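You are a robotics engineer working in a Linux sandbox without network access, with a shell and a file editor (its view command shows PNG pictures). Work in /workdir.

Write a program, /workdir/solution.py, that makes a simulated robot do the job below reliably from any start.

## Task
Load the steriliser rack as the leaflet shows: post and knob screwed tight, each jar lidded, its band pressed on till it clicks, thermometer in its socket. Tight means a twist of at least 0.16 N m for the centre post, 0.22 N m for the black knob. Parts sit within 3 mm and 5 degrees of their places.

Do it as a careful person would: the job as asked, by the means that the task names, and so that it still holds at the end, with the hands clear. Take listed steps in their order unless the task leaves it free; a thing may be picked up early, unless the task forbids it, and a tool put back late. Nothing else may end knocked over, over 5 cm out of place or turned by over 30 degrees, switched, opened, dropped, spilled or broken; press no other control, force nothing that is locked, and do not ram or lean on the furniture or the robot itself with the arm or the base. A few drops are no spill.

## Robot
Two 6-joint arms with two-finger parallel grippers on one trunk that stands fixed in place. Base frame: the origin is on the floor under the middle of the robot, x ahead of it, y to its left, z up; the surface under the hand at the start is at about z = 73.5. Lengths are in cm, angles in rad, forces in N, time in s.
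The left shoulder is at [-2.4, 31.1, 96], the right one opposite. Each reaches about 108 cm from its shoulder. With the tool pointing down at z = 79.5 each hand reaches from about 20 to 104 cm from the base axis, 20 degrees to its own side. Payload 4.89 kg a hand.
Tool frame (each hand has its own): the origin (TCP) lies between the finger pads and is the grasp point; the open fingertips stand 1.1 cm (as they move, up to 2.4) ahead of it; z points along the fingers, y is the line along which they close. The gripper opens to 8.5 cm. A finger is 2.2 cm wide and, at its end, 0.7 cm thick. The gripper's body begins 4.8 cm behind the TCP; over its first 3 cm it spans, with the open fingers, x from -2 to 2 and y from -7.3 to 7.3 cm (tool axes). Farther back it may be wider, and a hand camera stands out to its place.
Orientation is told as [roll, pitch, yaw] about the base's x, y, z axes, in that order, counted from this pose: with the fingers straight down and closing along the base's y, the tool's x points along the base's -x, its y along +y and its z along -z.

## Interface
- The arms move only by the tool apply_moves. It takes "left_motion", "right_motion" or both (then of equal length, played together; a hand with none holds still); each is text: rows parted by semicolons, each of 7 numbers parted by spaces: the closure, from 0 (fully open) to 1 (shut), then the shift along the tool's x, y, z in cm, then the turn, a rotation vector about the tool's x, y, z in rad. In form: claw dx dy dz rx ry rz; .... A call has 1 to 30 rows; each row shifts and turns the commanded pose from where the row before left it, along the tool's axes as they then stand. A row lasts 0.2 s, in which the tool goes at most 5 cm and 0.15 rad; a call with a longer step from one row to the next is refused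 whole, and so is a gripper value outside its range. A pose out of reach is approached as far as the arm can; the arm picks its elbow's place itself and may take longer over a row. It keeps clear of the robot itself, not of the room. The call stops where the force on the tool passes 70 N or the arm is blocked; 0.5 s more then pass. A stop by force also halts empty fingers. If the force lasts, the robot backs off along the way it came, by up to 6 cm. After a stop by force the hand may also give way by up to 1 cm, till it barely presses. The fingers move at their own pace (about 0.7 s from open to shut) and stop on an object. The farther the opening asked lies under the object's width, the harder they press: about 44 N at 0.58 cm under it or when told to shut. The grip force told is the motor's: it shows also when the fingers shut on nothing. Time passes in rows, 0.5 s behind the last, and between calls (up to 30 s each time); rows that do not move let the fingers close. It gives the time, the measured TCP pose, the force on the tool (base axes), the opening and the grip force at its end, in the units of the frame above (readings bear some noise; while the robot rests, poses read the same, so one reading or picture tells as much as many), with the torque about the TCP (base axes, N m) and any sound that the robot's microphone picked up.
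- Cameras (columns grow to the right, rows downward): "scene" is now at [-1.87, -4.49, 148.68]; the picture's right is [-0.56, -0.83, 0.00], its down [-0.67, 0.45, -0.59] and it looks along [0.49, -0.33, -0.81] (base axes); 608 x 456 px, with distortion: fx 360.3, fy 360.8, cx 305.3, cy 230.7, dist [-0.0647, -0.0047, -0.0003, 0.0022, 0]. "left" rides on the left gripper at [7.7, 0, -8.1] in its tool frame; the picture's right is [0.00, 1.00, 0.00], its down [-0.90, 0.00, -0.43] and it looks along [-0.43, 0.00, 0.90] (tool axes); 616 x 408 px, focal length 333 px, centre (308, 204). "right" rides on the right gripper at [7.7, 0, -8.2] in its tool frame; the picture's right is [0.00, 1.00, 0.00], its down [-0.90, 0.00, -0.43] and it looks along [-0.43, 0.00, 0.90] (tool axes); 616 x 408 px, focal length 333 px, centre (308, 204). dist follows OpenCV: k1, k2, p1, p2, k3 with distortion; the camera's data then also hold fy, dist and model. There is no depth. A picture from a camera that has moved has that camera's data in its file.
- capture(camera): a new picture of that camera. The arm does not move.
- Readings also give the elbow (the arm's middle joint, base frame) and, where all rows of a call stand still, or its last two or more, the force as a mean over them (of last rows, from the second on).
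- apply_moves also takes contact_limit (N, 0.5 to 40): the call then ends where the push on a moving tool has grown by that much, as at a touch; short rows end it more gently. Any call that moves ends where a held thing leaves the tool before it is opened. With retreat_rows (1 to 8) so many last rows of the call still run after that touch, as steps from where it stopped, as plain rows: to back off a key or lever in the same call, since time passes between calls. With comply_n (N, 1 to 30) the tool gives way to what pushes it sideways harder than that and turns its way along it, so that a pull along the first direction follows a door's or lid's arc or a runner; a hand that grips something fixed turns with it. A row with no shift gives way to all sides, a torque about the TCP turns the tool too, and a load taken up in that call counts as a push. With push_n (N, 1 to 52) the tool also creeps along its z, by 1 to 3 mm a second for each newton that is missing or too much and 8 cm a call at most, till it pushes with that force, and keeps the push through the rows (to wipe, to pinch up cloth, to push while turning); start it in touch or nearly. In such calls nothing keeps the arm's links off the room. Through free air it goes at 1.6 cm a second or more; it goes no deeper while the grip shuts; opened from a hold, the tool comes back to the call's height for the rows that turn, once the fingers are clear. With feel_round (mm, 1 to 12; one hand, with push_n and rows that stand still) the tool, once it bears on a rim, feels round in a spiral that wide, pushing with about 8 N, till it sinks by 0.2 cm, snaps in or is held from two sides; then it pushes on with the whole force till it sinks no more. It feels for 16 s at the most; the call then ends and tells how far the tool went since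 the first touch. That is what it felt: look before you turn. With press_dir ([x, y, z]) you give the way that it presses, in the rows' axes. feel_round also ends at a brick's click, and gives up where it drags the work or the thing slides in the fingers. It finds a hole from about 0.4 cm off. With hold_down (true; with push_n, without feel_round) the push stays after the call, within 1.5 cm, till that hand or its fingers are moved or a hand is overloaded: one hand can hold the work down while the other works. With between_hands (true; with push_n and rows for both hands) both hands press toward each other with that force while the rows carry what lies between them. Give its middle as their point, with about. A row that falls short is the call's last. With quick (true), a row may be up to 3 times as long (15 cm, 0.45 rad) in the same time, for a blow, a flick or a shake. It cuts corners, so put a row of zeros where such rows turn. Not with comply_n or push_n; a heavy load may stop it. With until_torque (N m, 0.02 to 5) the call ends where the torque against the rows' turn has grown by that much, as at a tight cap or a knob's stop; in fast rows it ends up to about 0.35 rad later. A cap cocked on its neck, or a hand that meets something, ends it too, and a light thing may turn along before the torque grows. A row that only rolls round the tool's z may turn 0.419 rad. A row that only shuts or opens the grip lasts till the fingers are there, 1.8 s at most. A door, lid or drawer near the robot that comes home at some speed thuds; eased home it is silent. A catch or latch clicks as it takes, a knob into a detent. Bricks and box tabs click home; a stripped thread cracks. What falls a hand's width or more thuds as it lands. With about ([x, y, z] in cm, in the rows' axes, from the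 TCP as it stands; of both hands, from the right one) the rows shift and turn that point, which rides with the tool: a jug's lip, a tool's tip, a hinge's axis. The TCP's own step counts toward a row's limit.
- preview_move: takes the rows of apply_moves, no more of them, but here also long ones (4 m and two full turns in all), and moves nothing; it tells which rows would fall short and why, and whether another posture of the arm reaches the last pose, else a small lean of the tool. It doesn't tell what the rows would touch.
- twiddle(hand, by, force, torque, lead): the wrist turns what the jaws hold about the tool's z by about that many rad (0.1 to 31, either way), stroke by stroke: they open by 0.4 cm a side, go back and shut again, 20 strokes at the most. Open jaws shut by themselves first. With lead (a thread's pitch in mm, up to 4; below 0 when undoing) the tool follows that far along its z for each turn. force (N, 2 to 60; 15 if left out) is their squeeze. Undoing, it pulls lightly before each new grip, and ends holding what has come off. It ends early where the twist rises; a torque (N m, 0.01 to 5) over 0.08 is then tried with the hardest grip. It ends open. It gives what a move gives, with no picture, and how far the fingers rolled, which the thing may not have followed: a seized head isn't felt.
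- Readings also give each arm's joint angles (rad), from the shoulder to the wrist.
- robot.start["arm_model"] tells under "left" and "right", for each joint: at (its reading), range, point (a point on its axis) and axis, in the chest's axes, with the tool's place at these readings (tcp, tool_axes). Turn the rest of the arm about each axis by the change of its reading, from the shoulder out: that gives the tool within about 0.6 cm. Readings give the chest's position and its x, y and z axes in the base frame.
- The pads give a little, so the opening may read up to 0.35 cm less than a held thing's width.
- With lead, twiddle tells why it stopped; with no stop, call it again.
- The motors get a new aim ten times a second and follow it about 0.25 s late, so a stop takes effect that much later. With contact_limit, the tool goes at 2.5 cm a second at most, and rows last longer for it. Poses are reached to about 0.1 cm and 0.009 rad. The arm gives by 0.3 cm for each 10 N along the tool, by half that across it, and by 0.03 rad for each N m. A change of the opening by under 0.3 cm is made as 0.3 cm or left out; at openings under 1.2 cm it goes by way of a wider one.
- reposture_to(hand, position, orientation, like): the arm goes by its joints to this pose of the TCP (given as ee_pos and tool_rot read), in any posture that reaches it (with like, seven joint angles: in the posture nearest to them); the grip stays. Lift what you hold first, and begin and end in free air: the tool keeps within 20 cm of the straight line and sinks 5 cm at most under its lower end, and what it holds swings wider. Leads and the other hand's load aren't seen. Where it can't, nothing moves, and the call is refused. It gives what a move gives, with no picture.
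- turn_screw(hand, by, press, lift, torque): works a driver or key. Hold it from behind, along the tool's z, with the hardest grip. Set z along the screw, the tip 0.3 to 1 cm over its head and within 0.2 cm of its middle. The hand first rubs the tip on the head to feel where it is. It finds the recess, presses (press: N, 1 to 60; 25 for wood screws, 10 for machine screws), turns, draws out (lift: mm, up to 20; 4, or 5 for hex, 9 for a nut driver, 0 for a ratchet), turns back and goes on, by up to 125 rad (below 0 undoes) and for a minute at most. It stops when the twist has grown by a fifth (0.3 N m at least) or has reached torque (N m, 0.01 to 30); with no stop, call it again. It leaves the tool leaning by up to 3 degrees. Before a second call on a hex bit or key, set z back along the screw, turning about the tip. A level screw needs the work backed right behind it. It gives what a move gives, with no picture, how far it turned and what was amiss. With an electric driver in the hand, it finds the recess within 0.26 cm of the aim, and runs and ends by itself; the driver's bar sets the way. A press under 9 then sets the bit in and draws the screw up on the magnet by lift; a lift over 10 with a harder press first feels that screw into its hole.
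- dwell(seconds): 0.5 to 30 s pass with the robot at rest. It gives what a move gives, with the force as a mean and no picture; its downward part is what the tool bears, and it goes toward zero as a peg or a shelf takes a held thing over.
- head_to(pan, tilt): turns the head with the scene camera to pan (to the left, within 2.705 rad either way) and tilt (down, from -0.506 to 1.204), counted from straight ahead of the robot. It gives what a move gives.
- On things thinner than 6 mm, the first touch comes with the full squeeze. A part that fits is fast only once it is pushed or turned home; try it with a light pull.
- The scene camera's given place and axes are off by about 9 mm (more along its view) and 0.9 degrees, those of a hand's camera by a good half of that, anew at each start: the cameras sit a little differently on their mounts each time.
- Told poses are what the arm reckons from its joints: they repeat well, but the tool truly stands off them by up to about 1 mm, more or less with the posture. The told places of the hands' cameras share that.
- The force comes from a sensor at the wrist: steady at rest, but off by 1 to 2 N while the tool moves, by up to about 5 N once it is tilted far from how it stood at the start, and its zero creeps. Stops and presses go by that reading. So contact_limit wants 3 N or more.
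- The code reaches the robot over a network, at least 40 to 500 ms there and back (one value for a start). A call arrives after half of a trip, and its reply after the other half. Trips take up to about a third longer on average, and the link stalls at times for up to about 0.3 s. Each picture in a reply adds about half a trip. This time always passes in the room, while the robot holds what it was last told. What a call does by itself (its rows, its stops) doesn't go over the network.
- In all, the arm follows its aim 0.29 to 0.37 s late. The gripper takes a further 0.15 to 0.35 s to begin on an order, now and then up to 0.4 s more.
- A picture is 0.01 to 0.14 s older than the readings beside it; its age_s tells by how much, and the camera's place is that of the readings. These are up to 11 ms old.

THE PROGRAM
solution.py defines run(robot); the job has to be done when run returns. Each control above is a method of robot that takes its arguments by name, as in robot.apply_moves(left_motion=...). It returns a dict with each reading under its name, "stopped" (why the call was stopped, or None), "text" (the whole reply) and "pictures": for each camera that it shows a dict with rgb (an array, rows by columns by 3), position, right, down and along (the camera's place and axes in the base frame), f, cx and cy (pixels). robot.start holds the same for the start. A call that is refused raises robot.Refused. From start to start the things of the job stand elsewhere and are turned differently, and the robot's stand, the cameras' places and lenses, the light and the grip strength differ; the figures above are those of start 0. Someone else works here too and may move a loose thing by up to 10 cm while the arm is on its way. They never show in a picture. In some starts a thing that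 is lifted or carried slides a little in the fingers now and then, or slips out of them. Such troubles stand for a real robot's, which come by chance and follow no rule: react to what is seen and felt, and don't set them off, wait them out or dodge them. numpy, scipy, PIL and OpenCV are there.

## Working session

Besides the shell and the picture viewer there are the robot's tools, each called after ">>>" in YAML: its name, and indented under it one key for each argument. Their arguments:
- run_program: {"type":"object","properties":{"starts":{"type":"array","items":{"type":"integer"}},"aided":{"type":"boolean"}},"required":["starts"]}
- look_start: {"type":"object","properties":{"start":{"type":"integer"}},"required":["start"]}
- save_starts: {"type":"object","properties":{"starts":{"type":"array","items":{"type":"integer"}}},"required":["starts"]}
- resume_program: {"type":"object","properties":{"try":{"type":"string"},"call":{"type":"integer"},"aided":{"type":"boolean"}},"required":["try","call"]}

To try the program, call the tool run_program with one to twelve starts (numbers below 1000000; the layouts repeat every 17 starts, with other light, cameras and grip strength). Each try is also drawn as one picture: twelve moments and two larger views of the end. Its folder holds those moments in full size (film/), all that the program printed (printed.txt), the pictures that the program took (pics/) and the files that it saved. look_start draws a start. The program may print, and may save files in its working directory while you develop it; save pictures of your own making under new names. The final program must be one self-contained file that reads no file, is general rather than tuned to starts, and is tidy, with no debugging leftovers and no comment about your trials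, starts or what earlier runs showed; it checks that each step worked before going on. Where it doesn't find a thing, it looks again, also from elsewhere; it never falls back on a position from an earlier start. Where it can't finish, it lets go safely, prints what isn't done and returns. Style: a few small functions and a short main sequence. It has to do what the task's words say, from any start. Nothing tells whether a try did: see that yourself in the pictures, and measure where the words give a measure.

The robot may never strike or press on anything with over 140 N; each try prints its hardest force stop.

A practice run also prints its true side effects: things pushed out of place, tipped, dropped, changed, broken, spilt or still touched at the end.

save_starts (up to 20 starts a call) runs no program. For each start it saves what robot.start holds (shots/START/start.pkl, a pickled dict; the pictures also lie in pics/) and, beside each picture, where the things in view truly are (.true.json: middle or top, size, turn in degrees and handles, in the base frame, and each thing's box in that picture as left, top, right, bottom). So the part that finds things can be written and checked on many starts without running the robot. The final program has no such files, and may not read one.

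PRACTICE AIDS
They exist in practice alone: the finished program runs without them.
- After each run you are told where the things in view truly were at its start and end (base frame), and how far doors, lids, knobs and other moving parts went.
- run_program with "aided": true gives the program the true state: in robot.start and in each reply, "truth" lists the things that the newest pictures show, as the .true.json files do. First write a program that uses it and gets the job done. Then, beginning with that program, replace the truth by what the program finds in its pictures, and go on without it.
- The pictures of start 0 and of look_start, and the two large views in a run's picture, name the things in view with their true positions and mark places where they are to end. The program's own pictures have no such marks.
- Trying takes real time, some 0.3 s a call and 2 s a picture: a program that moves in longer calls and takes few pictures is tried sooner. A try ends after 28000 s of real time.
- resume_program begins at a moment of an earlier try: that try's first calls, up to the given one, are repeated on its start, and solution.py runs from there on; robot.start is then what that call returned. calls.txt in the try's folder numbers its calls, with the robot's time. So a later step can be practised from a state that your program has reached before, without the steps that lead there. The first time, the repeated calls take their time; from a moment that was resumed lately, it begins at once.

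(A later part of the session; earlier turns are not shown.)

```bash
cd /workdir; cat src/a_head.py src/b_models.py src/c_vision.py
```

```text
"""Load the steriliser rack as its leaflet shows, with the right arm and its hand camera.

Lengths are in cm. A pose is a 4 x 4 matrix. A part's own frame lies in the middle of its
foot, with z along its axis; the rack's x points from its socket to its stud.
"""
from dataclasses import dataclass
from functools import cached_property

import cv2
import numpy as np
from numpy.linalg import inv, norm
from scipy.optimize import least_squares
from scipy.spatial.transform import Rotation

TABLE = 73.5
WORK_AREA = (16, 96, -120, 30)


class Mishap(Exception):
    """An attempt went wrong and can be made again."""


class Unfinished(Exception):
    """A step could not be done."""


# ---------------------------------------------------------------- geometry

def frame(place=(0, 0, 0), yaw=0.0, pitch=0.0, roll=0.0):
    pose = np.eye(4)
    pose[:3, :3] = Rotation.from_euler('xyz', [roll, pitch, yaw]).as_matrix()
    pose[:3, 3] = place
    return pose


def nudges(steps):
    """Poses for rows of a shift and a rotation vector."""
    poses = np.tile(np.eye(4), (len(steps), 1, 1))
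    poses[:, :3, :3] = Rotation.from_rotvec(steps[:, 3:]).as_matrix()
    poses[:, :3, 3] = steps[:, :3]
    return poses


def carry(pose, points):
    """Points of a pose's frame (or of a stack of poses) in the outer frame."""
    return points @ np.swapaxes(pose[..., :3, :3], -1, -2) + pose[..., None, :3, 3]


def circle(radius, height, count, start=0.0):
    angles = start + np.arange(count) * 2 * np.pi / count
    return np.c_[radius * np.cos(angles), radius * np.sin(angles), np.full(count, float(height))]


def lean(pose):
    return np.arccos(np.clip(pose[2, 2], -1, 1))


def heading(pose):
    return np.arctan2(-pose[0, 1], pose[1, 1])


def apart(a, b):
    """Level distance of two poses."""
    return norm(a[:2, 3] - b[:2, 3])


def raised(pose, by):
    return frame((0, 0, by)) @ pose


def levelled(pose, least=0.25):
    """The pose turned about its axis till its y is level; upright if it hardly leans."""
    if lean(pose) < least:
        return frame(pose[:3, 3], heading(pose))
    return frame(pose[:3, 3], np.arctan2(pose[1, 2], pose[0, 2]), lean(pose))


# ---------------------------------------------------------------- the things

GREY, WHITE, WIRE, SPOT, BLACK, DARK, CHERRY, GREEN, YELLOW, BLUE = range(10)
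ALL, NEAR, FAR, SIDES = (-1, 1), (0, 1), (-1, 0), (-0.09, 0.09)


def edge(colour, points, normals, depth=1.0, arc=ALL):
    """Edge points with `colour` for `depth` behind their normals, seen on `arc` of the part."""
    normals = np.broadcast_to(normals, points.shape)
    return np.c_[points, normals, np.tile([colour, depth, *arc], (len(points), 1))]


def rim(colour, radius, height, count=36, at=(0, 0, 0), **kw):
    """A circular edge; a negative radius has the colour outside."""
    return edge(colour, circle(abs(radius), height, count) + at, circle(np.sign(radius), 0, count), **kw)


def wall(colour, radius, heights):
    """The two outlines of a cylinder."""
    return np.vstack([rim(colour, radius, h, depth=radius, arc=SIDES) for h in heights])


def lip(colour, radius, height, way):
    """The end of a cylinder, where it is turned to the camera."""
    return edge(colour, circle(radius, height, 24), circle(0.05, way, 24), 0.5, (0.75, 1))


def line(colour, start, end, normal, count):
    return edge(colour, np.linspace(start, end, count), normal)


def rod(radius, low, high, at=(0, 0, 0)):
    """Points on a cylinder's side."""
    heights = np.linspace(low, high, 2 + int(high - low))
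    return np.vstack([circle(radius, h, 6 + int(8 * radius)) for h in heights]) + at


def sheet(corner, one, other):
    """Points on a parallelogram."""
    one, other = (np.linspace((0, 0, 0), v, 2 + int(norm(v) / 1.2)) for v in (one, other))
    return (corner + one[:, None] + other).reshape(-1, 3)


@dataclass(eq=False)
class Kind:
    name: str
    edges: list           # what the camera matches
    body: list            # surface points, for keeping clear
    sure: float           # the match from which on it counts as seen
    count: int = 1
    yaws: tuple = (0.0,)  # the turns in which it looks different
    rest: tuple = (0, 0)  # height and pitch of its frame as it lies about

    def __post_init__(self):
        self.edges, self.body = np.vstack(self.edges), np.vstack(self.body)


POCKETS = circle(6.62, 1.2, 5)
RINGS = circle(6.57, 0, 5)
SOCKET = np.array([-9.3, 0, 1.2])
HOLES = np.vstack([circle(2.8, 1.2, 10, np.pi / 10), circle(9.7, 1.2, 40)])

PLATE = Kind('rack', [rim(GREY, 10.4, 1.15, 60)], [rod(10.4, 0, 3.4)], 0.4)
SLEEVE = Kind('socket', [rim(YELLOW, 0.8, 4.4, 24, SOCKET, depth=0.2)], [rod(0.8, 0, 4.5, SOCKET)], 0.2)
RACK = Kind('rack', [PLATE.edges, SLEEVE.edges, *(rim(SPOT, 0.2, 0, 3, at, depth=0.2) for at in HOLES)],
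            [PLATE.body, SLEEVE.body], 0.18)
POST = Kind('post', [rim(GREY, 1.27, 6.9, depth=0.4), rim(GREY, 0.42, 12.3, 12, depth=0.4), wall(GREY, 0.42, (11, 11.5, 12))],
            [rod(1.3, 0, 7.2), rod(0.45, 7, 12.4)], 0.25, rest=(1.2, 0))
JAR = Kind('jar', [rim(CHERRY, 2.15, 6.1, arc=(-1, -0.6)), rim(CHERRY, 1.95, 7.4, arc=(-0.1, 1))], [rod(2.9, 0, 5.8), rod(2.45, 6, 7.4)], 0.25, 5)
LID = Kind('lid', [rim(GREEN, 1.87, 0.79)], [rod(2.45, 0, 1.2), rod(0.9, 1, 3.1)], 0.25, 5)
BAND = Kind('band', [rim(YELLOW, -1.76, 1.6, 48, depth=0.4), rim(YELLOW, 2.75, 1.41, 16, depth=0.4)], [rod(2.9, 0, 1.6)], 0.3, 5)
STAR = Kind('star', [rim(BLUE, r, 0.28, 14, at, depth=0.4) for r in (-1.23, 2.22) for at in RINGS],
            [rod(1.25, 0, 2.6), *(rod(2.2, 0, 0.5, at) for at in RINGS)], 0.3,
            yaws=np.arange(0, 2 * np.pi / 5, 0.1))
KNOB = Kind('knob', [rim(BLACK, 1.58, 1.76, arc=FAR), rim(BLACK, 1.52, 0, arc=NEAR), wall(BLACK, 1.58, (0.4, 1, 1.6))],
            [rod(1.7, 0, 2.3)], 0.3)
THERMOMETER = Kind('thermometer', [wall(WIRE, 0.25, np.linspace(1, 11, 11)), lip(WIRE, 0.03, 0.1, -1),
                                   wall(GREY, 1.75, (12.3, 13)), lip(GREY, 1.8, 11.95, -1), lip(GREY, 1.8, 13.4, 1)],
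                   [rod(0.25, 0, 12), rod(1.8, 11.95, 13.4)], 0.35,
                   yaws=np.arange(0, 2 * np.pi, 0.08), rest=(0.15, 1.44))
BLOCK = Kind('block', [line(DARK, (-7, y, 0.6), (7, y, 0.6), (0, np.sign(y), 0), 10) for y in (-2.6, 2.6)]
             + [line(DARK, (x, -2, 0.6), (x, 2, 0.6), (np.sign(x), 0, 0), 4) for x in (-7.5, 7.5)]
             + [rim(SPOT, 0.45, 6, 12, (5.2, 0, 0), depth=0.45)],
             [sheet((-7.5, -2.6, 1.2), (15, 0, 0), (0, 5.2, 0)), rod(1.15, 1, 6, (5.2, 0, 0))], 0.15,
             yaws=np.arange(0, 2 * np.pi, 0.1))
EASEL = Kind('easel', [line(WHITE, (0, -20, 0.2), (0, 20, 0.2), (-1, 0, 0), 20)]
             + [line(WHITE, (0.6, y, 0.2), (2, y, 0.2), (0, np.sign(y), 0), 4) for y in (-21, 21)],
             [sheet((0, -21, 0), (4, 0, 7), (0, 42, 0)), sheet((4, -21, 7), (0, 0, 19.5), (0, 42, 0)),
              *(sheet((0.8, y, 0), (3.2, 0, 15), (0, 0.2, 0)) for y in (-12.7, 12.5))],
             0.5, 2, np.arange(-0.3, 0.31, 0.03))


@dataclass(eq=False)
class Thing:
    kind: Kind
    pose: np.ndarray

    def points(self):
        return carry(self.pose, self.kind.body)


def fingertip(width):
    """How far the fingertips stand ahead of the TCP."""
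    return np.sqrt(5.7 ** 2 - (width / 2 - 0.6) ** 2) - 3.27


def finger_boxes(width):
    """Corners (low, high) of pad, holder and linkage of both fingers, in the tool's frame."""
    y, tip = width / 2, fingertip(width)
    one = np.array([[(-1.1, y, tip - 3.8), (1.1, y + 0.7, tip)],
                    [(-0.9, y, tip - 3.8), (0.9, y + 1.35, tip - 0.5)],
                    [(-1.7, y - 0.2, -5.5), (1.7, y + 3.3, tip - 3.7)]])
    return np.vstack([one, np.sort(one * [1, -1, 1], axis=1)])


def hand_boxes(width):
    """The fingers, then gripper body, camera and wrist."""
    span = min(7.3, width / 2 + 4.6)
    return np.vstack([finger_boxes(width), [[(-2, -span, -9), (2, span, -4.8)],
                                            [(-3.8, -4.2, -19), (3.8, 4.2, -8)],
                                            [(3, -1.8, -12), (9.6, 1.8, -6.2)],
                                            [(-5.5, -5.5, -34), (5.5, 5.5, -19)]]])


# ---------------------------------------------------------------- seeing

CAMERA = np.array([7.68, 0, -8.15])


def soft(value):
    return 0.5 + 0.5 * np.tanh(value)


def colour_masks(rgb):
    """How much each pixel is of each colour, with the table's wood as the reference."""
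    image = cv2.GaussianBlur(rgb.astype(np.float32), (0, 0), 0.6) + 6
    r, g, b = cv2.split(image)
    wood = (g > 0.45 * r) & (g < 0.78 * r) & (b > 0.3 * g) & (b < 0.85 * g) & (r > 60)
    if wood.mean() > 0.05:
        r, g, b = cv2.split(image / np.median(image[wood], axis=0) * np.float32([166, 112, 70]))
    grey = soft((b - 0.67 * r) / 20) * soft((1.5 * r - b) / 25) * soft((r - 80) / 22) * soft((r - g + 25) / 12)
    ridge = cv2.morphologyEx(np.log(b), cv2.MORPH_TOPHAT, np.ones((13, 13)))
    pit = cv2.morphologyEx(np.log(g), cv2.MORPH_BLACKHAT, np.ones((13, 13)))
    return {GREY: grey,
            WHITE: grey * soft((g - 135) / 28),
            WIRE: grey * soft((ridge - 0.3) / 0.2),
            SPOT: soft((pit - 0.3) / 0.25),
            BLACK: soft((30 - abs(r - b)) / 18) * soft((120 - r) / 50),
            DARK: soft((125 - r) / 35),
            CHERRY: soft((r + b - 2 * g - 38) / 20) * soft((r - b) / 15),
            GREEN: soft((g - r + 5) / 30) * soft((g - b + 5) / 15),
            YELLOW: soft((g - b - 70) / 28) * soft((g - 0.62 * r) / 18),
            BLUE: soft((b - r - 5) / 45) * soft((b - g - 5) / 20)}


class View:
    """One picture of the hand camera; `offset` and `mount` correct the camera's told pose."""

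    def __init__(self, picture, tool, width, offset, mount):
        self.picture, self.tool, self.width = picture, tool, width
        self.told = frame(picture['position'])
        self.told[:3, :3] = np.transpose([picture[axis] for axis in ('right', 'down', 'along')])
        self.pose = offset @ self.told @ mount
        self.lens = np.array([[picture['f'], 0, picture['cx'] - 0.5], [0, picture['f'], picture['cy'] - 0.5], [0, 0, 1]])

    def pixels(self, points, pose=None):
        seen = carry(inv(self.pose if pose is None else pose), points) @ self.lens.T
        return seen[..., :2] / np.maximum(seen[..., 2:], 0.5)

    @cached_property
    def masks(self):
        """The colour masks, unknown (nan) where the fingers are."""
        hidden = np.zeros(self.picture['rgb'].shape[:2], np.uint8)
        for low, high in finger_boxes(self.width):
            corners = np.stack(np.meshgrid(*zip(low - 0.08, high + 0.08)), -1).reshape(-1, 3)
            cv2.fillConvexPoly(hidden, cv2.convexHull(self.pixels(carry(self.tool, corners)).astype(np.int32)), 1)
        return {colour: np.where(hidden, np.float32('nan'), mask) for colour, mask in colour_masks(self.picture['rgb']).items()}

    def sample(self, colour, points):
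        return cv2.remap(self.masks[colour], self.pixels(points).astype(np.float32), None, cv2.INTER_LINEAR, borderValue=np.nan)


def probes(kind, pose, eye, margin):
    """Per colour, the points just inside and just outside the edges that show from `eye`."""
    toward = carry(inv(pose), eye[None])[0, :2]
    facing = kind.edges[:, 3:5] @ toward / norm(kind.edges[:, 3:5], axis=1) / max(norm(toward), 1e-3)
    edges = kind.edges[(facing >= kind.edges[:, 8] - 1e-6) & (facing <= kind.edges[:, 9] + 1e-6)]
    for colour in np.unique(edges[:, 6]):
        own = edges[edges[:, 6] == colour]
        yield int(colour), own[:, :3] - own[:, 3:6] * np.minimum(margin, own[:, 7:8]), own[:, :3] + own[:, 3:6] * margin


def match(views, kind, poses, margin):
    """For each pose, the mean colour contrast across the kind's edges."""
    total, seen, wanted = np.zeros((3, len(poses)))
    for view in views:
        for colour, inside, outside in probes(kind, poses[0], view.pose[:3, 3], margin):
            contrast = view.sample(colour, carry(poses, inside)) - view.sample(colour, carry(poses, outside))
            total += np.nansum(contrast, 1)
            seen += np.isfinite(contrast).sum(1)
            wanted += len(inside) / len(views)
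    return total / np.maximum(seen, 0.5 * wanted)


def fit(views, kind, pose, spread, about=None):
    """Best pose near `pose`, and its match. `spread` is the doubt in the axes of `about`."""
    about = pose if about is None else about
    random = np.random.default_rng(0)
    mean, cov = np.zeros(6), np.diag(np.square(spread))
    least = cov / max(spread[:3]) ** 2 / 4
    for margin in np.geomspace(np.clip(max(spread[:3]), 0.2, 0.4), 0.07, 12):
        steps = random.multivariate_normal(mean, cov + least * margin ** 2, 500)
        steps[0] = mean
        scores = match(views, kind, about @ nudges(steps) @ inv(about) @ pose, margin)
        best = steps[np.argsort(scores)[-40:]]
        mean, cov = best.mean(0), 1.2 * np.cov(best.T) + 0.1 * cov
    pose = about @ nudges(mean[None]) @ inv(about) @ pose
    return pose[0], match(views, kind, pose, 0.2)[0]


def scan(views, kind, area=WORK_AREA, step=0.5):
    """The likeliest places of a kind within an area of the table, best first."""
    size = (int((area[1] - area[0]) / step), int((area[3] - area[2]) / step))
    maps, poses = [], []
    for yaw in kind.yaws:
        pose = frame((area[0], area[2], TABLE + kind.rest[0]), yaw, kind.rest[1])
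        total, seen, wanted = np.zeros(size[::-1], np.float32), 0, 0
        for colour, inside, outside in probes(kind, pose, pose[:3, 3] + [0, 0, 1], 0.45):
            inside, outside = (points[::1 + len(points) // 30] for points in (inside, outside))
            wanted += len(inside)
            for view in views:
                project = view.lens @ inv(view.pose)[:3]
                for pair in zip(carry(pose, inside), carry(pose, outside)):
                    a, b = (cv2.warpPerspective(view.masks[colour], np.c_[project[:, :2] * step, project @ [*point, 1]], size,
                                                flags=cv2.INTER_LINEAR | cv2.WARP_INVERSE_MAP, borderValue=np.nan) for point in pair)
                    known = np.isfinite(a - b)
                    total += np.where(known, a - b, 0)
                    seen += known.astype(np.float32)
        maps.append(total / np.maximum(seen, wanted * min(len(views), 1.5)))
        poses.append(pose)
    score, turn = np.max(maps, 0), np.argmax(maps, 0)
    peaks = np.argwhere(score == cv2.dilate(score, np.ones((13, 13))))
    peaks = peaks[np.argsort(-score[tuple(peaks.T)])[:kind.count + 3]]
    return [(frame((column * step, row * step, 0)) @ poses[turn[row, column]], score[row, column]) for row, column in peaks]


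def turned_to_socket(views, plate):
    """The rack's pose, given that of its round plate."""
    turns = np.array([plate @ frame(yaw=yaw) for yaw in np.arange(0, 2 * np.pi, 0.02)])
    return turns[match(views, SLEEVE, turns, 0.4).argmax()]


def hole_pixels(view, rack):
    """The rack's holes that show in a view, and their pixels."""
    dark = np.nan_to_num(view.masks[SPOT])
    count, labels, stats, _ = cv2.connectedComponentsWithStats((dark > 0.4).astype(np.uint8))
    expected = view.pixels(carry(rack, HOLES))
    for label in range(1, count):
        wide, high, area = stats[label, 2:]
        if area >= 6 and max(wide, high) < 12 and area > 0.55 * wide * high:
            spot = labels == label
            middle = np.average(np.argwhere(spot)[:, ::-1], axis=0, weights=dark[spot] - 0.35)
            gaps = norm(expected - middle, axis=1)
            if gaps.min() < 4:
                yield [*HOLES[gaps.argmin()], *middle]


def calibrate(views, rack):
    """The camera's corrections and the rack's pose, from the rack's holes in several views."""
    found = [np.reshape(list(hole_pixels(view, fit([view], RACK, rack, (0.7, 0.7, 0.4, 0, 0, 0.03))[0])), (-1, 5)) for view in views]

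    def solved(x):
        return nudges(x[None, :6])[0], rack @ frame(x[6:9], x[9])

    def misses(x):
        mount, pose = solved(x)
        gaps = [view.pixels(carry(pose, holes[:, :3]), view.told @ mount) - holes[:, 3:] for view, holes in zip(views, found)]
        return np.r_[np.vstack(gaps).ravel(), x[:3] * 0.5]

    result = least_squares(misses, np.zeros(10), loss='soft_l1', f_scale=0.3)
    if sum(len(holes) > 12 for holes in found) < 4 or np.median(abs(result.fun)) > 0.5:
        return None
    offset = frame(np.mean([(view.tool @ frame(CAMERA) - view.told)[:3, 3] for view in views], axis=0))
    mount, pose = solved(result.x)
    return (offset, mount), offset @ pose
```

```bash
cd /workdir; cat src/d_hand.py src/e_scene.py
```

```text
# ---------------------------------------------------------------- moving

FULL_WIDTH = 8.53
ARM_AXIS = np.array([6.0, -42.0])


def tool_pose(place, yaw=0.0, pitch=0.0, roll=0.0):
    return frame(place, yaw, pitch, roll) @ np.diag([-1.0, 1, -1, 1])


def camera_over(x, y, distance, yaw=0.0, pitch=0.44):
    """The tool pose from which the camera looks at a point of the table; by default straight down."""
    return tool_pose((x, y, TABLE), yaw, pitch) @ frame(distance * np.array([0.43, 0, -0.9]) - CAMERA)


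def wrist(tool):
    """The right arm's bearing at a tool pose, and points along its wrist's links."""
    middle = tool[:3, 3] - 24.2 * tool[:3, 2]
    x, y = middle[:2] - ARM_AXIS
    bearing = np.arctan2(y, x) - np.arcsin(min(13.4 / np.hypot(x, y), 1))
    side = np.array([-np.sin(bearing), np.cos(bearing), 0])
    back = np.cross(side, tool[:3, 2])
    joint = middle + 10 * back / norm(back)
    return bearing, np.array([(middle + joint) / 2, joint, joint - 6.5 * side, joint - 13 * side])


def twist(tool):
    """How far the hand is turned from the middle of its range."""
    return (heading(tool) - wrist(tool)[0] + np.pi) % (2 * np.pi) - np.pi


def swing(start, goal):
    """Poses from start to goal that turn the way the wrist's range allows."""
    yaws = [wrist(pose)[0] + twist(pose) for pose in (start, goal)]
    pitches = [np.arctan2(pose[2, 0], -pose[2, 2]) for pose in (start, goal)]
    shares = np.linspace(0, 1, 2 + int(abs(yaws[1] - yaws[0]) / 1.2))[1:-1]
    return [tool_pose(start[:3, 3] + s * (goal - start)[:3, 3], np.interp(s, (0, 1), yaws), np.interp(s, (0, 1), pitches))
            for s in shares] + [goal]


class Hand:
    """One arm with its gripper and camera. Every move is reckoned from the measured pose."""

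    def __init__(self, robot, side):
        self.robot, self.side = robot, side
        self.corrections = np.eye(4), np.eye(4)
        self.closure, self.load, self.clicked = 0.0, None, False
        self.read(robot.start)

    def read(self, reply):
        roll, pitch, yaw = reply[f'{self.side}_tool_rot']
        self.pose = tool_pose(reply[f'{self.side}_ee_pos'], yaw, pitch, roll)
        self.width, self.squeeze = reply[f'{self.side}_width'], reply[f'{self.side}_grasp_force']
        self.torque = np.array(reply[f'{self.side}_torque'])
        self.stopped, self.text = reply.get('stopped'), reply.get('text', '')
        self.clicked = self.clicked or 'snap' in self.text or 'click' in self.text

    def rows(self, goals, step=4.8, turn=0.145):
        rows = []
        for start, goal in zip([self.pose, *goals], goals):
            change = inv(start) @ goal
            spin = Rotation.from_matrix(change[:3, :3]).as_rotvec()
            count = 1 + int(max(norm(change[:3, 3]) / step, norm(spin) / turn))
            rows += [[*Rotation.from_rotvec(-spin * i / count).apply(change[:3, 3] / count), *spin / count] for i in range(count)]
        return rows

    def motion(self, rows):
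        return {f'{self.side}_motion': '; '.join(' '.join(f'{v:.5f}' for v in (self.closure, *row)) for row in rows)}

    def play(self, rows, **options):
        for first in range(0, len(rows), 30):
            self.read(self.robot.apply_moves(**self.motion(rows[first:first + 30]), **options))
            if self.stopped:
                return False
        return True

    def reaches(self, goals):
        try:
            return 'every row is in reach' in self.robot.preview_move(**self.motion(self.rows(goals, 100, 1.5)))['text']
        except self.robot.Refused:
            return False

    def move(self, *goals):
        """Moves through free air; true if it got there."""
        return self.play(self.rows(goals)) and norm((self.pose - goals[-1])[:3, 3]) < 1

    def feel(self, goal, force=8, step=0.5):
        """Moves slowly and stops at a touch; true if there was none."""
        return self.play(self.rows([goal], step), contact_limit=force)

    def trim(self, goal):
        for _ in range(3):
            if norm((self.pose - goal)[:3, 3]) > 0.06 or norm((self.pose - goal)[:3, :3]) > 0.01:
                self.feel(goal)

    def push(self, force, **options):
        self.play([[0] * 6] * 8, push_n=force, **options)

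    def open(self, width):
        self.closure = float(np.clip(1 - width / FULL_WIDTH, 0, 1))
        self.play([[0] * 6])

    def holds(self, width):
        return self.squeeze > 5 and abs(self.width - width) < 0.4

    def look(self):
        return View(self.robot.capture(camera=self.side)['pictures'][self.side], self.pose, self.width, *self.corrections)


# ---------------------------------------------------------------- the table

CLEAR = 16.0
HIGH = TABLE + 29.5
PARTS = (STAR, JAR, LID, BAND, POST, KNOB, THERMOMETER)


class Scene:
    """What is known to be on the table. Loaded parts are kept in the rack's frame."""

    def __init__(self):
        self.rack = None
        self.fixed, self.loose, self.loaded = [], [], []
        self.surveys = 0

    def points(self, without=None):
        racked = [Thing(RACK, self.rack), *(Thing(part.kind, self.rack @ part.pose) for part in self.loaded)]
        return np.vstack([thing.points() for thing in racked + self.fixed + self.loose if thing is not without])

    def front(self):
        """The x up to which the easels leave the table free."""
        return min([thing.pose[0, 3] for thing in self.fixed if thing.kind is EASEL], default=WORK_AREA[1] - 10)

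    def has_room(self, thing):
        middle = thing.points().mean(0)[:2]
        gaps = [norm(other.points().mean(0)[:2] - middle) for other in self.loose if other.kind is not THERMOMETER]
        return (middle[0] < self.front() + 3 and norm(middle - self.rack[:2, 3]) > 10.4
                and (thing.kind is THERMOMETER or min(gaps, default=9) > 2.2))

    def of(self, kind):
        return [thing for thing in self.loose if thing.kind is kind]

    def racked(self, kind):
        return [part for part in self.loaded if part.kind is kind]


def route(hand, scene, goal, hanging=2.5):
    """Up, across the free middle of the table, and on to a pose above the goal."""
    level = max(TABLE + CLEAR + hanging, goal[2, 3])
    up, over = raised(hand.pose, max(level - hand.pose[2, 3], 0)), raised(goal, level - goal[2, 3])
    start, end = (frame((np.clip(pose[0, 3], 42, scene.front() - 9) - pose[0, 3], 0, 0)) @ pose for pose in (up, over))
    return [up, start, *swing(start, end), over]


def overview(hand, spots, distance):
    """Pictures from above everything, as straight down as the arm's reach allows."""
    views = []
    for x, y in spots:
        up = raised(hand.pose, max(HIGH - hand.pose[2, 3], 0))
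        paths = [[up, *swing(up, camera_over(x, y, distance, 0, pitch))] for pitch in (0.44, 0.3, 0.15, 0)]
        hand.move(*next(filter(hand.reaches, paths), paths[-1]))
        views.append(hand.look())
    return views


def table_views(hand, scene):
    """Pictures of the whole table, from other places each time."""
    dx, dy = [(0, 0), (-5, 10), (4, -10)][scene.surveys % 3]
    scene.surveys += 1
    return overview(hand, np.add([(46, -88), (46, -48), (46, -8), (72, -8), (72, -48), (72, -88)], (dx, dy)), 50)


def measure(views, thing, doubt):
    """Fits a thing in the ways in which it can lie."""
    kind, pose = thing.kind, thing.pose
    if kind is THERMOMETER:
        pose, score = fit(views, kind, pose, doubt * np.array([1, 1, 1.5, 0.1, 0.15, 0]), pose @ frame((0, 0, 6.7)))
        return Thing(kind, levelled(pose)), score
    if kind is KNOB and len(views) > 1:
        free, score = fit(views, kind, pose, doubt * np.array([1, 1, 1, 0.4, 0.4, 0]), pose @ frame((0, 0, 1.1)))
        middle = (free @ frame((0, 0, 1.1)))[:3, 3] - [0, 0, TABLE]
        if middle[2] > 1.4 and lean(free) > 0.3:
            return Thing(kind, levelled(free)), score
        pose = frame((*middle[:2], TABLE + 1.2 * (middle[2] > 1.6)))
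    pose, score = fit(views, kind, pose, (doubt, doubt, 0, 0, 0, 0.08 * doubt * (len(kind.yaws) > 1)), frame(pose[:3, 3]))
    return Thing(kind, pose), score


def find_parts(views, scene):
    scene.loose = []
    for kind in PARTS:
        missing = kind.count - len(scene.racked(kind))
        likely = [Thing(kind, pose) for pose, _ in scan(views, kind)] if missing else []
        found = [measure(views, thing, 0.6) for thing in likely if scene.has_room(thing)]
        for thing, score in sorted(found, key=lambda pair: -pair[1]):
            if score > kind.sure and len(scene.of(kind)) < missing and scene.has_room(thing):
                scene.loose.append(thing)


def find_easels(views, scene):
    for pose, score in scan(views, EASEL):
        if score > EASEL.sure and all(apart(pose, other.pose) > 40 for other in scene.fixed):
            scene.fixed.append(Thing(EASEL, pose))


def find_block(views, scene, post):
    """The wooden block that the post stands on."""
    turns = np.array([post.pose @ frame(yaw=yaw) @ frame((5.2, 0, -1.2)) for yaw in BLOCK.yaws])
    scene.fixed = [thing for thing in scene.fixed if thing.kind is not BLOCK]
    scene.fixed.append(Thing(BLOCK, turns[match(views, BLOCK, turns, 0.25).argmax()]))


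def first_survey(hand, scene):
    """Finds the rack, calibrates the camera on it, and finds all other things."""
    for _ in range(3):
        views = table_views(hand, scene)
        plate, score = scan(views, PLATE)[0]
        if score < PLATE.sure / 2:
            continue
        close = []
        for dx, dy, yaw, pitch in [(-3, -9, -1.5, 0.1), (-6, 0, -1.4, 0.44), (0, 9, 0, 0), (0, -9, 0, 0.44), (-6, 0, 1.4, 0.44), (-3, 9, 1.5, 0.1)]:
            hand.move(*swing(hand.pose, camera_over(plate[0, 3] + dx, plate[1, 3] + dy, 35, yaw, pitch)))
            close.append(hand.look())
        solved = calibrate(close + views, turned_to_socket(close, plate))
        if solved:
            hand.corrections, scene.rack = solved
            views = [View(view.picture, view.tool, view.width, *hand.corrections) for view in views]
            find_easels(views, scene)
            return find_parts(views, scene)
    raise Unfinished('the rack was not found')


def find_rack(views, scene):
    rack, score = fit(views, RACK, scene.rack, (0.3, 0.3, 0, 0, 0, 0.02))
    if score < RACK.sure:
        plate = frame((*scan(views, PLATE)[0][0][:2, 3], scene.rack[2, 3]))
        rack, score = fit(views, RACK, turned_to_socket(views, plate), (0.4, 0.4, 0, 0, 0, 0.02))
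    if score > RACK.sure and abs(carry(rack, HOLES) - carry(scene.rack, HOLES)).max() > 0.1:
        scene.rack = rack
    return score > RACK.sure


def survey(hand, scene):
    views = table_views(hand, scene)
    find_rack(views, scene)
    find_parts(views, scene)
```

```bash
cd /workdir; cat src/f_plan.py src/g_carry.py
```

```text
# ---------------------------------------------------------------- choosing a grip

ROUND = np.arange(0, 2 * np.pi, np.pi / 24)
FIFTHS = np.arange(5) * 2 * np.pi / 5
LEANS = (0, 0.3, -0.3)


@dataclass
class Grip:
    height: float           # where on the part's axis
    width: float
    reach: float            # how far the fingertips pass that place
    pitches: tuple = LEANS
    turns: tuple = tuple(ROUND)

    @property
    def opening(self):
        return self.width + 1.3


def grasps(thing, grip, pitch):
    """Tool poses that take a thing with the fingers closing level."""
    spot = (thing.pose @ frame((0, 0, grip.height)))[:3, 3]
    room = spot[2] - thing.points()[:, 2].min() - 0.25
    reach = min(grip.reach, (room - 1.1 * abs(np.sin(pitch))) / np.cos(pitch))
    return [tool_pose(spot, heading(thing.pose) + turn, pitch) @ frame((0, 0, reach - fingertip(grip.width))) for turn in grip.turns]


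def gaps(tool, width, points):
    """How near each piece of the hand and wrist comes to the points."""
    boxes = hand_boxes(width)[:, None].astype(np.float32)
    beyond = abs(carry(inv(tool), points).astype(np.float32) - boxes.mean(2)) - np.ptp(boxes, axis=2) / 2
    hand = norm(np.maximum(beyond, 0), axis=2) + np.minimum(beyond.max(2), 0)
    links = norm(points - wrist(tool)[1][:, None], axis=2) - 5.5
    return np.vstack([hand, links]).min(1)


def ranked(tools, width, points):
    """(cost, least gap, pose) of the tool poses that suit the arm, best first."""
    spot = tools[0][:3, 3]
    wanted = norm(points[:, :2] - spot[:2], axis=1) < 12 + 2 * np.maximum(points[:, 2] - spot[2], 0)
    points = np.vstack([points[wanted & (points[:, 2] > spot[2] - 5)], [spot - 50]])
    rated = []
    for tool in tools:
        if abs(twist(tool)) < 2.97 and norm(wrist(tool)[1][1, :2] - ARM_AXIS) > 21.5:
            near = gaps(tool, width, points)
            cost = np.exp(-np.maximum(near, -1.5) / 0.4).sum() + 0.03 * abs(twist(tool)) + 0.6 * abs(tool[2, 0])
            rated.append((cost, near.min(), tool))
    return sorted(rated, key=lambda option: option[0])


def placings(target, held, turns):
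    return [target @ frame(yaw=turn) @ inv(held) for turn in turns]


def first_in_reach(hand, scene, options):
    """The first of the ranked options whose tool pose the arm can get to."""
    for option in options[:25]:
        if hand.reaches([*route(hand, scene, raised(option[2], 7)), option[2]]):
            return option
    return None


def choose(hand, scene, things, grips, target=None, turns=ROUND):
    """(cost, least gap, tool pose, thing, grip) of the freest way to take one of the things to a target."""
    options, placing = [], {}
    for thing in things:
        others = scene.points(without=thing)
        for rank, grip in enumerate(grips):
            for pitch in grip.pitches:
                picks = ranked(grasps(thing, grip, pitch), grip.opening, others)
                if picks and target is not None and pitch not in placing:
                    places = ranked(placings(target, inv(picks[0][2]) @ thing.pose, turns), grip.opening, others)
                    placing[pitch] = places[0][0] if places else 99
                options += [(cost + placing.get(pitch, 0) + 0.3 * rank, gap, tool, thing, grip) for cost, gap, tool in picks[:12:2] or picks]
    return first_in_reach(hand, scene, sorted(options, key=lambda option: option[0]))


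# ---------------------------------------------------------------- taking and setting down

GRIPS = {POST: [Grip(6.3, 2.6, 0.9, (0,))],
         JAR: [Grip(4.8, 5.75, 1.15)],
         LID: [Grip(2.3, 1.77, 0.72)],
         BAND: [Grip(0.9, 5.6, 0.65)],
         STAR: [Grip(1.7, 2.52, 0.95, turns=tuple(FIFTHS))],
         KNOB: [Grip(1.2, 3.31, 0.8, (0,))],
         THERMOMETER: [Grip(12.68, 3.55, 0.9, (0.74,), (0,))]}


@dataclass
class Load:
    """A part in the fingers."""
    thing: Thing
    grip: Grip
    origin: np.ndarray  # the tool's pose where it was taken
    held: np.ndarray    # its pose in the tool's frame
    seen: np.ndarray    # that pose as the camera saw it then

    def hanging(self, tool):
        return tool[2, 3] - carry(tool @ self.held, self.thing.kind.body)[:, 2].min()


def expect(condition, trouble):
    if not condition:
        raise Mishap(trouble)


def inspect(hand, scene, kind):
    """The loose parts of a kind; those that are hard to place from one side are measured from three."""
    expect(scene.of(kind), 'it is not to be seen')
    if kind not in (POST, KNOB, THERMOMETER):
        return []
    thing = scene.of(kind)[0]
    x, y, _ = thing.points().mean(0)
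    views = overview(hand, [(max(x - 4, 40), y - 14), (max(x - 4, 40), y + 14), (min(x + 15, 72), y)], 42)
    relocate(views, thing)
    if kind is POST:
        find_block(views, scene, thing)
    return views


def relocate(views, thing):
    seen, score = measure(views, thing, 0.6)
    expect(score > thing.kind.sure, 'it is not where it was')
    thing.pose = seen.pose


def in_fingers(view, kind, held):
    """The pose of a held part in the tool's frame, as far as it can slide there."""
    pose, _ = fit([view], kind, view.tool @ held, (0.25, 0.05, 0.4, 0, 0.05, 0), view.tool)
    return inv(view.tool) @ pose


def take(hand, scene, option, views):
    """Corrects a planned grip by a close picture, takes the part and lifts it."""
    expect(option, 'there is no way to take it')
    _, _, tool, thing, grip = option
    hand.open(grip.opening)
    expect(hand.move(*route(hand, scene, raised(tool, 7))) and hand.feel(raised(tool, 7), step=1), 'the way to it is not free')
    planned = inv(thing.pose) @ tool
    relocate([*views, hand.look()], thing)
    tool = thing.pose @ planned
    hand.trim(raised(tool, 7))
    hand.feel(tool)
    hand.trim(tool)
    expect(norm((hand.pose - tool)[:3, 3]) < 0.3, 'the fingers met something')
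    hand.open(0)
    held = inv(hand.pose) @ thing.pose
    held[1, 3] -= (held @ frame((0, 0, grip.height)))[1, 3]
    hand.load = Load(thing, grip, hand.pose, held, in_fingers(hand.look(), thing.kind, held))
    expect(hand.holds(grip.width), 'the fingers missed it')
    hand.play(hand.rows([raised(hand.pose, 4)], 1))
    expect(hand.holds(grip.width), 'it slipped')


def bring(hand, scene, target, turns):
    """Carries the load to above a target; gives the turn of the part that suits the hand."""
    load = hand.load
    others = scene.points(without=load.thing)
    option = first_in_reach(hand, scene, ranked(placings(target, load.held, turns), load.grip.opening, others))
    expect(option, 'its place is out of reach')
    arrived = hand.move(*route(hand, scene, option[2], load.hanging(option[2])))
    expect(hand.holds(load.grip.width), 'it slipped')
    expect(arrived, 'the way to its place is not free')
    return inv(target) @ option[2] @ load.held


def lower(hand, tool, hover):
    """Lowers the load to a tool pose, feeling round if it lands on a rim; true if it got there."""
    thin = hand.load.thing.kind is THERMOMETER
    if hand.feel(raised(tool, hover), step=1):
        hand.trim(raised(tool, hover))
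        hand.feel(raised(tool, -0.4), 3.5 if thin else 5, 0.2)
    if hand.pose[2, 3] > tool[2, 3] + 0.25 and hand.holds(hand.load.grip.width):
        hand.push(4 if thin else 8, feel_round=3 if thin else 6, press_dir=list(-hand.pose[2, :3]))
    return hand.pose[2, 3] < tool[2, 3] + 0.25 and (not thin or is_enclosed(hand))


def is_enclosed(hand):
    """Whether the stem in the fingers is held from both sides."""
    start, middle = hand.pose, raised(hand.pose, 0.5)
    torques = []
    for side in (0, -0.4, 0.4):
        hand.play(hand.rows([middle @ frame((0, side, 0))], 0.2))
        torques.append(hand.torque @ np.cross(middle[:3, 1], [0, 0, 1]))
    print('wiggle', np.round(torques, 2))
    hand.play(hand.rows([middle], 0.2))
    hand.feel(start, 3.5, 0.2)
    return True


def set_in(hand, scene, seat, hover, turns):
    """Brings the load into a seat, which is given in the rack's frame."""
    load = hand.load
    turn = bring(hand, scene, scene.rack @ seat, turns)
    above = hand.pose
    for _ in range(3):
        view = hand.look()
        expect(load.thing.kind is THERMOMETER or find_rack([view], scene), 'the rack is not to be seen')
        in_fingers(view, load.thing.kind, load.held)
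        if lower(hand, scene.rack @ seat @ turn @ inv(load.held), hover):
            return
        hand.move(raised(hand.pose, hover), above)
        expect(hand.holds(load.grip.width), 'it slipped')
    raise Mishap('it does not go in')


def release(hand):
    hand.open(min(hand.width + 1.3, FULL_WIDTH))
    hand.load = None


def withdraw(hand):
    goal = raised(hand.pose, np.clip(HIGH - hand.pose[2, 3], 0, 7))
    hand.move(goal) or hand.move(goal)


def let_go(hand, scene):
    """Puts what the fingers hold back where it came from, and lifts the hand clear."""
    if hand.load and hand.width > 0.3:
        origin = hand.load.origin
        if apart(hand.pose, origin) > 1:
            hand.move(*route(hand, scene, origin, hand.load.hanging(hand.pose)))
        hand.feel(origin, 5)
    release(hand)
    withdraw(hand)


def touch(hand, scene, spot, width):
    """Sets the fingertips down on a spot of the rack; gives how far above it they landed."""
    tools = [tool_pose(carry(scene.rack, spot[None])[0] + [0, 0, fingertip(width) + 1], yaw) for yaw in ROUND]
    option = first_in_reach(hand, scene, ranked(tools, width, scene.points()))
    expect(option and hand.move(*route(hand, scene, option[2])), 'the fingers cannot get to it')
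    hand.open(width)
    hand.feel(option[2], 5)
    hand.trim(option[2])
    hand.feel(raised(option[2], -1.6), 5, 0.2)
    return hand.pose[2, 3] - option[2][2, 3] + 1


def free_spot(hand, scene, turns):
    """A pose on the table, with room around it, where the load can be laid flat and taken again."""
    load, kind = hand.load, hand.load.thing.kind
    others, grip = scene.points(without=load.thing), GRIPS[kind][0]
    flat = [frame((0, 0, TABLE + kind.rest[0]), yaw, kind.rest[1]) for yaw in (0, 0.8, -0.8, 1.6, -1.6)]
    middles = [(scene.front() - dx, scene.rack[1, 3] + dy) for dx in (27, 33) for dy in range(-45, 46, 5)]
    for middle in sorted(middles, key=lambda xy: -min(norm(others[:, :2] - xy, axis=1).min(), 18) + 0.03 * norm(xy - hand.pose[:2, 3])):
        for pose in flat:
            spot = frame((*middle - carry(pose, kind.body).mean(0)[:2], 0)) @ pose
            ways = [ranked(tools, grip.opening, others)[:1] for tools in (placings(spot, load.held, turns), grasps(Thing(kind, spot), grip, grip.pitches[0]))]
            if all(way and way[0][1] > 1.5 and first_in_reach(hand, scene, way) for way in ways):
                return spot
    raise Mishap('there is no room to lay it down')


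def lay_free(hand, scene, kind, views):
    """Moves a part that lies awkwardly to a free spot of the table."""
    thing = scene.of(kind)[0]
    if kind is KNOB:
        turns = (0, np.pi) if lean(thing.pose) else tuple(ROUND)
        grips = [Grip(1.2, 3.31, reach, turns=turns) for reach in (0.8, 0.3)]
    else:
        grips = [Grip(*spot, turns=(0, np.pi)) for spot in [(12.68, 3.55, 0.9), (12.68, 3.55, 0.3), (9.3, 0.5, 0.6), (7, 0.5, 0.6)]]
    take(hand, scene, choose(hand, scene, [thing], grips), views)
    turns = ROUND if kind is KNOB else (0,)
    spot = free_spot(hand, scene, turns)
    tool = spot @ bring(hand, scene, spot, turns) @ inv(hand.load.held)
    hand.feel(raised(tool, 1.5), 5, 1)
    hand.feel(raised(tool, -0.3), 4, 0.2)
    thing.pose = levelled(hand.pose @ hand.load.held)
    release(hand)
    withdraw(hand)
```

```bash
cd /workdir; cat src/h_task.py; cat dev/mk.py dev/sh.sh dev/lg.py dev/ed.py; ls dev
```

```text
# ---------------------------------------------------------------- the steps

def fetch(hand, scene, kind, seat, hover, turns=ROUND):
    """Takes a part of a kind and holds it in its seat."""
    for moved in (False, True):
        views = inspect(hand, scene, kind)
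        option = choose(hand, scene, scene.of(kind), GRIPS[kind], scene.rack @ seat, turns)
        awkward = not option or option[1] < 0.15 or (kind is KNOB and lean(option[3].pose) > 0)
        if moved or kind not in (KNOB, THERMOMETER) or not awkward:
            break
        lay_free(hand, scene, kind, views)
    take(hand, scene, option, views)
    thing = hand.load.thing
    set_in(hand, scene, seat, hover, turns)
    scene.loose.remove(thing)
    release(hand)


def confirm(hand, scene, kind, seat):
    """Looks at a part that was let go, and notes where it sits."""
    withdraw(hand)
    pose, score = fit([hand.look()], kind, scene.rack @ seat, (0.2, 0.2, 0, 0, 0, 0))
    if not (score > kind.sure and apart(pose, scene.rack @ seat) < 0.4):
        print('UNCONFIRMED', kind.name, score)
        pose = scene.rack @ seat
    scene.loaded.append(Thing(kind, inv(scene.rack) @ pose))


def put(hand, scene, kind, seat, hover, turns=ROUND):
    fetch(hand, scene, kind, seat, hover, turns)
    confirm(hand, scene, kind, seat)


def screw(hand, scene, kind, start, end, hover, torque):
    """Sets a part on the thread in the rack's middle and turns it tight."""
    fetch(hand, scene, kind, frame((0, 0, start)), hover)
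    hand.trim(tool_pose((*scene.rack[:2, 3], hand.pose[2, 3]), heading(hand.pose)))
    for _ in range(4):
        hand.read(hand.robot.twiddle(hand=hand.side, by=28, lead=1.25, torque=torque, force=25))
        if 'rose to the torque' in hand.text:
            break
    tight = 'rose to the torque' in hand.text
    hand.open(GRIPS[kind][0].opening)
    expect(tight, 'it does not get tight')
    height = touch(hand, scene, np.array([0, 0, end + kind.body[:, 2].max()]), 0)
    print('touch', height)
    withdraw(hand)
    scene.loaded.append(Thing(kind, frame((0, 0, end))))


def press_band(hand, scene, lid):
    """Lays a band on a lidded jar and presses it down with both fingertips till it clicks."""
    seat = raised(lid.pose, 0.31)
    hand.clicked = False
    fetch(hand, scene, BAND, seat, 1.7)
    height = touch(hand, scene, seat[:3, 3] + [0, 0, 1.6], 3.8)
    print('touch band', height)
    for force in (25, 38, 52):
        if not hand.clicked:
            hand.push(force)
    expect(hand.clicked, 'it does not click')
    confirm(hand, scene, BAND, raised(seat, -0.18))


def insert_thermometer(hand, scene):
    x, y, _ = carry(scene.rack, SOCKET[None])[0]
    expect(find_rack(overview(hand, [(x - 3, y - 6), (x - 3, y + 6)], 42), scene), 'the rack is not to be seen')
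    put(hand, scene, THERMOMETER, frame(SOCKET), 5.3)
    overview(hand, [(x, y)], 42)


def uncover(hand, scene):
    """Moves the thermometer away if it lies on another part."""
    for thermometer in scene.of(THERMOMETER):
        stem = carry(thermometer.pose, np.linspace((0, 0, 0), (0, 0, 12), 13))
        if any(norm((stem - thing.pose[:3, 3])[:, :2], axis=1).min() < 3 for thing in scene.of(LID) + scene.of(BAND)):
            lay_free(hand, scene, THERMOMETER, inspect(hand, scene, THERMOMETER))


def steps(scene):
    """The leaflet's steps: a name, a function and its arguments."""
    yield 'post', screw, POST, 1.7, 1.2, 1.6, 0.22
    for pocket in POCKETS:
        yield 'jar', put, JAR, frame(pocket), 3
    yield 'lid', uncover
    for jar in scene.racked(JAR):
        yield 'lid', put, LID, raised(jar.pose, 6.77), 1.3
    for lid in scene.racked(LID):
        yield 'band', press_band, lid
    yield 'star', put, STAR, frame((0, 0, 9.7)), 4.8, FIFTHS
    yield 'knob', screw, KNOB, 13.0, 12.3, 1.5, 0.29
    yield 'thermometer', insert_thermometer


def persist(hand, scene, name, step, *arguments):
    """Does a step; after a mishap it lets go, looks at the table again and starts anew."""
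    for _ in range(5):
        try:
            return step(hand, scene, *arguments)
        except Mishap as trouble:
            print(f'{name}: {trouble}')
            let_go(hand, scene)
            survey(hand, scene)
    raise Unfinished(f'the {name} is not in its place')


def run(robot):
    idle, hand, scene = Hand(robot, 'left'), Hand(robot, 'right'), Scene()
    idle.move(tool_pose((*idle.pose[:2, 3], 113)), tool_pose((38, 40, 113)))
    try:
        first_survey(hand, scene)
        for step in steps(scene):
            persist(hand, scene, *step)
        print('The rack is loaded.')
    except Unfinished as trouble:
        print(f'Not done: {trouble}.')
    hand.move(raised(hand.pose, max(HIGH - hand.pose[2, 3], 0)))
import glob,sys
src=''.join(open(f).read() for f in sorted(glob.glob('/workdir/src/*.py'))).rstrip()+'\n'
open('/workdir/main.py','w').write(src)
if len(sys.argv)>1:
    open('/workdir/solution.py','w').write(src+(''.join(open('/workdir/dev/%s.py'%h).read() for h in sys.argv[1:]) if sys.argv[1]!='final' else ''))
#!/bin/bash
# usage: sh.sh RUN FROM TO  (call numbers)
awk -v a=$2 -v b=$3 '/^[0-9]+ /{n=$1} n>=a && n<=b' /workdir/runs/$1/log.txt | grep -vE "trim<|overview<|preview:" | sed -E 's/<persist[a-z<>]*//; s/stopped in row [0-9]+ \(right hand\): the force.*/STOP/; s/stopped in row [0-9]+ \(right hand\)://; s/lean 0.0 //; s/\{.contact_limit.: ([0-9.]+)\}/cl\1/; s/ t[0-9]+\/[0-9]+//' | cut -c1-${4:-220}
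import sys,json,os; sys.path.insert(0,'/workdir/dev')
from off import *
def load(run):
    V={};F=[]
    for l in open(f'/workdir/runs/{run}/views.jsonl'):
        d=json.loads(l)
        if 'fit' in d: F.append(d); continue
        p=d['picture']; p['rgb']=cv2.imread(f'/workdir/runs/{run}/v%03d.png'%d['n'])[:,:,::-1]
        v=View(p,np.array(d['tool']),d['width'],np.array(d.get('offset',np.eye(4))),np.array(d['mount'])); v.truth=d['truth']; v.who=d['who']; v.n=d['n']; V[d['n']]=v
    return V,F
def tr(v,kind): return [t for t in v.truth if NAMES[kind.name] in t['name']]
def sub(p,a,b):
    p='/workdir/'+(p if '/' in p else 'src/'+p); s=open(p).read(); assert s.count(a)>=1,(p,a); open(p,'w').write(s.replace(a,b))
def cut(p,start,end,new):
    p='/workdir/'+(p if '/' in p else 'src/'+p); s=open(p).read(); i=s.index(start); j=s.index(end,i+1) if end else len(s); open(p,'w').write(s[:i]+new+s[j:])
ed.py
geo.py
hook.py
lg.py
lib0.py
lib1.py
mk.py
mont.py
off.py
recal.py
sh.sh
t_cal.py
t_dim.py
t_fit.py
t_parts.py
t_replay.py
t_scan.py
t_slide.py
t_tcp.py
```

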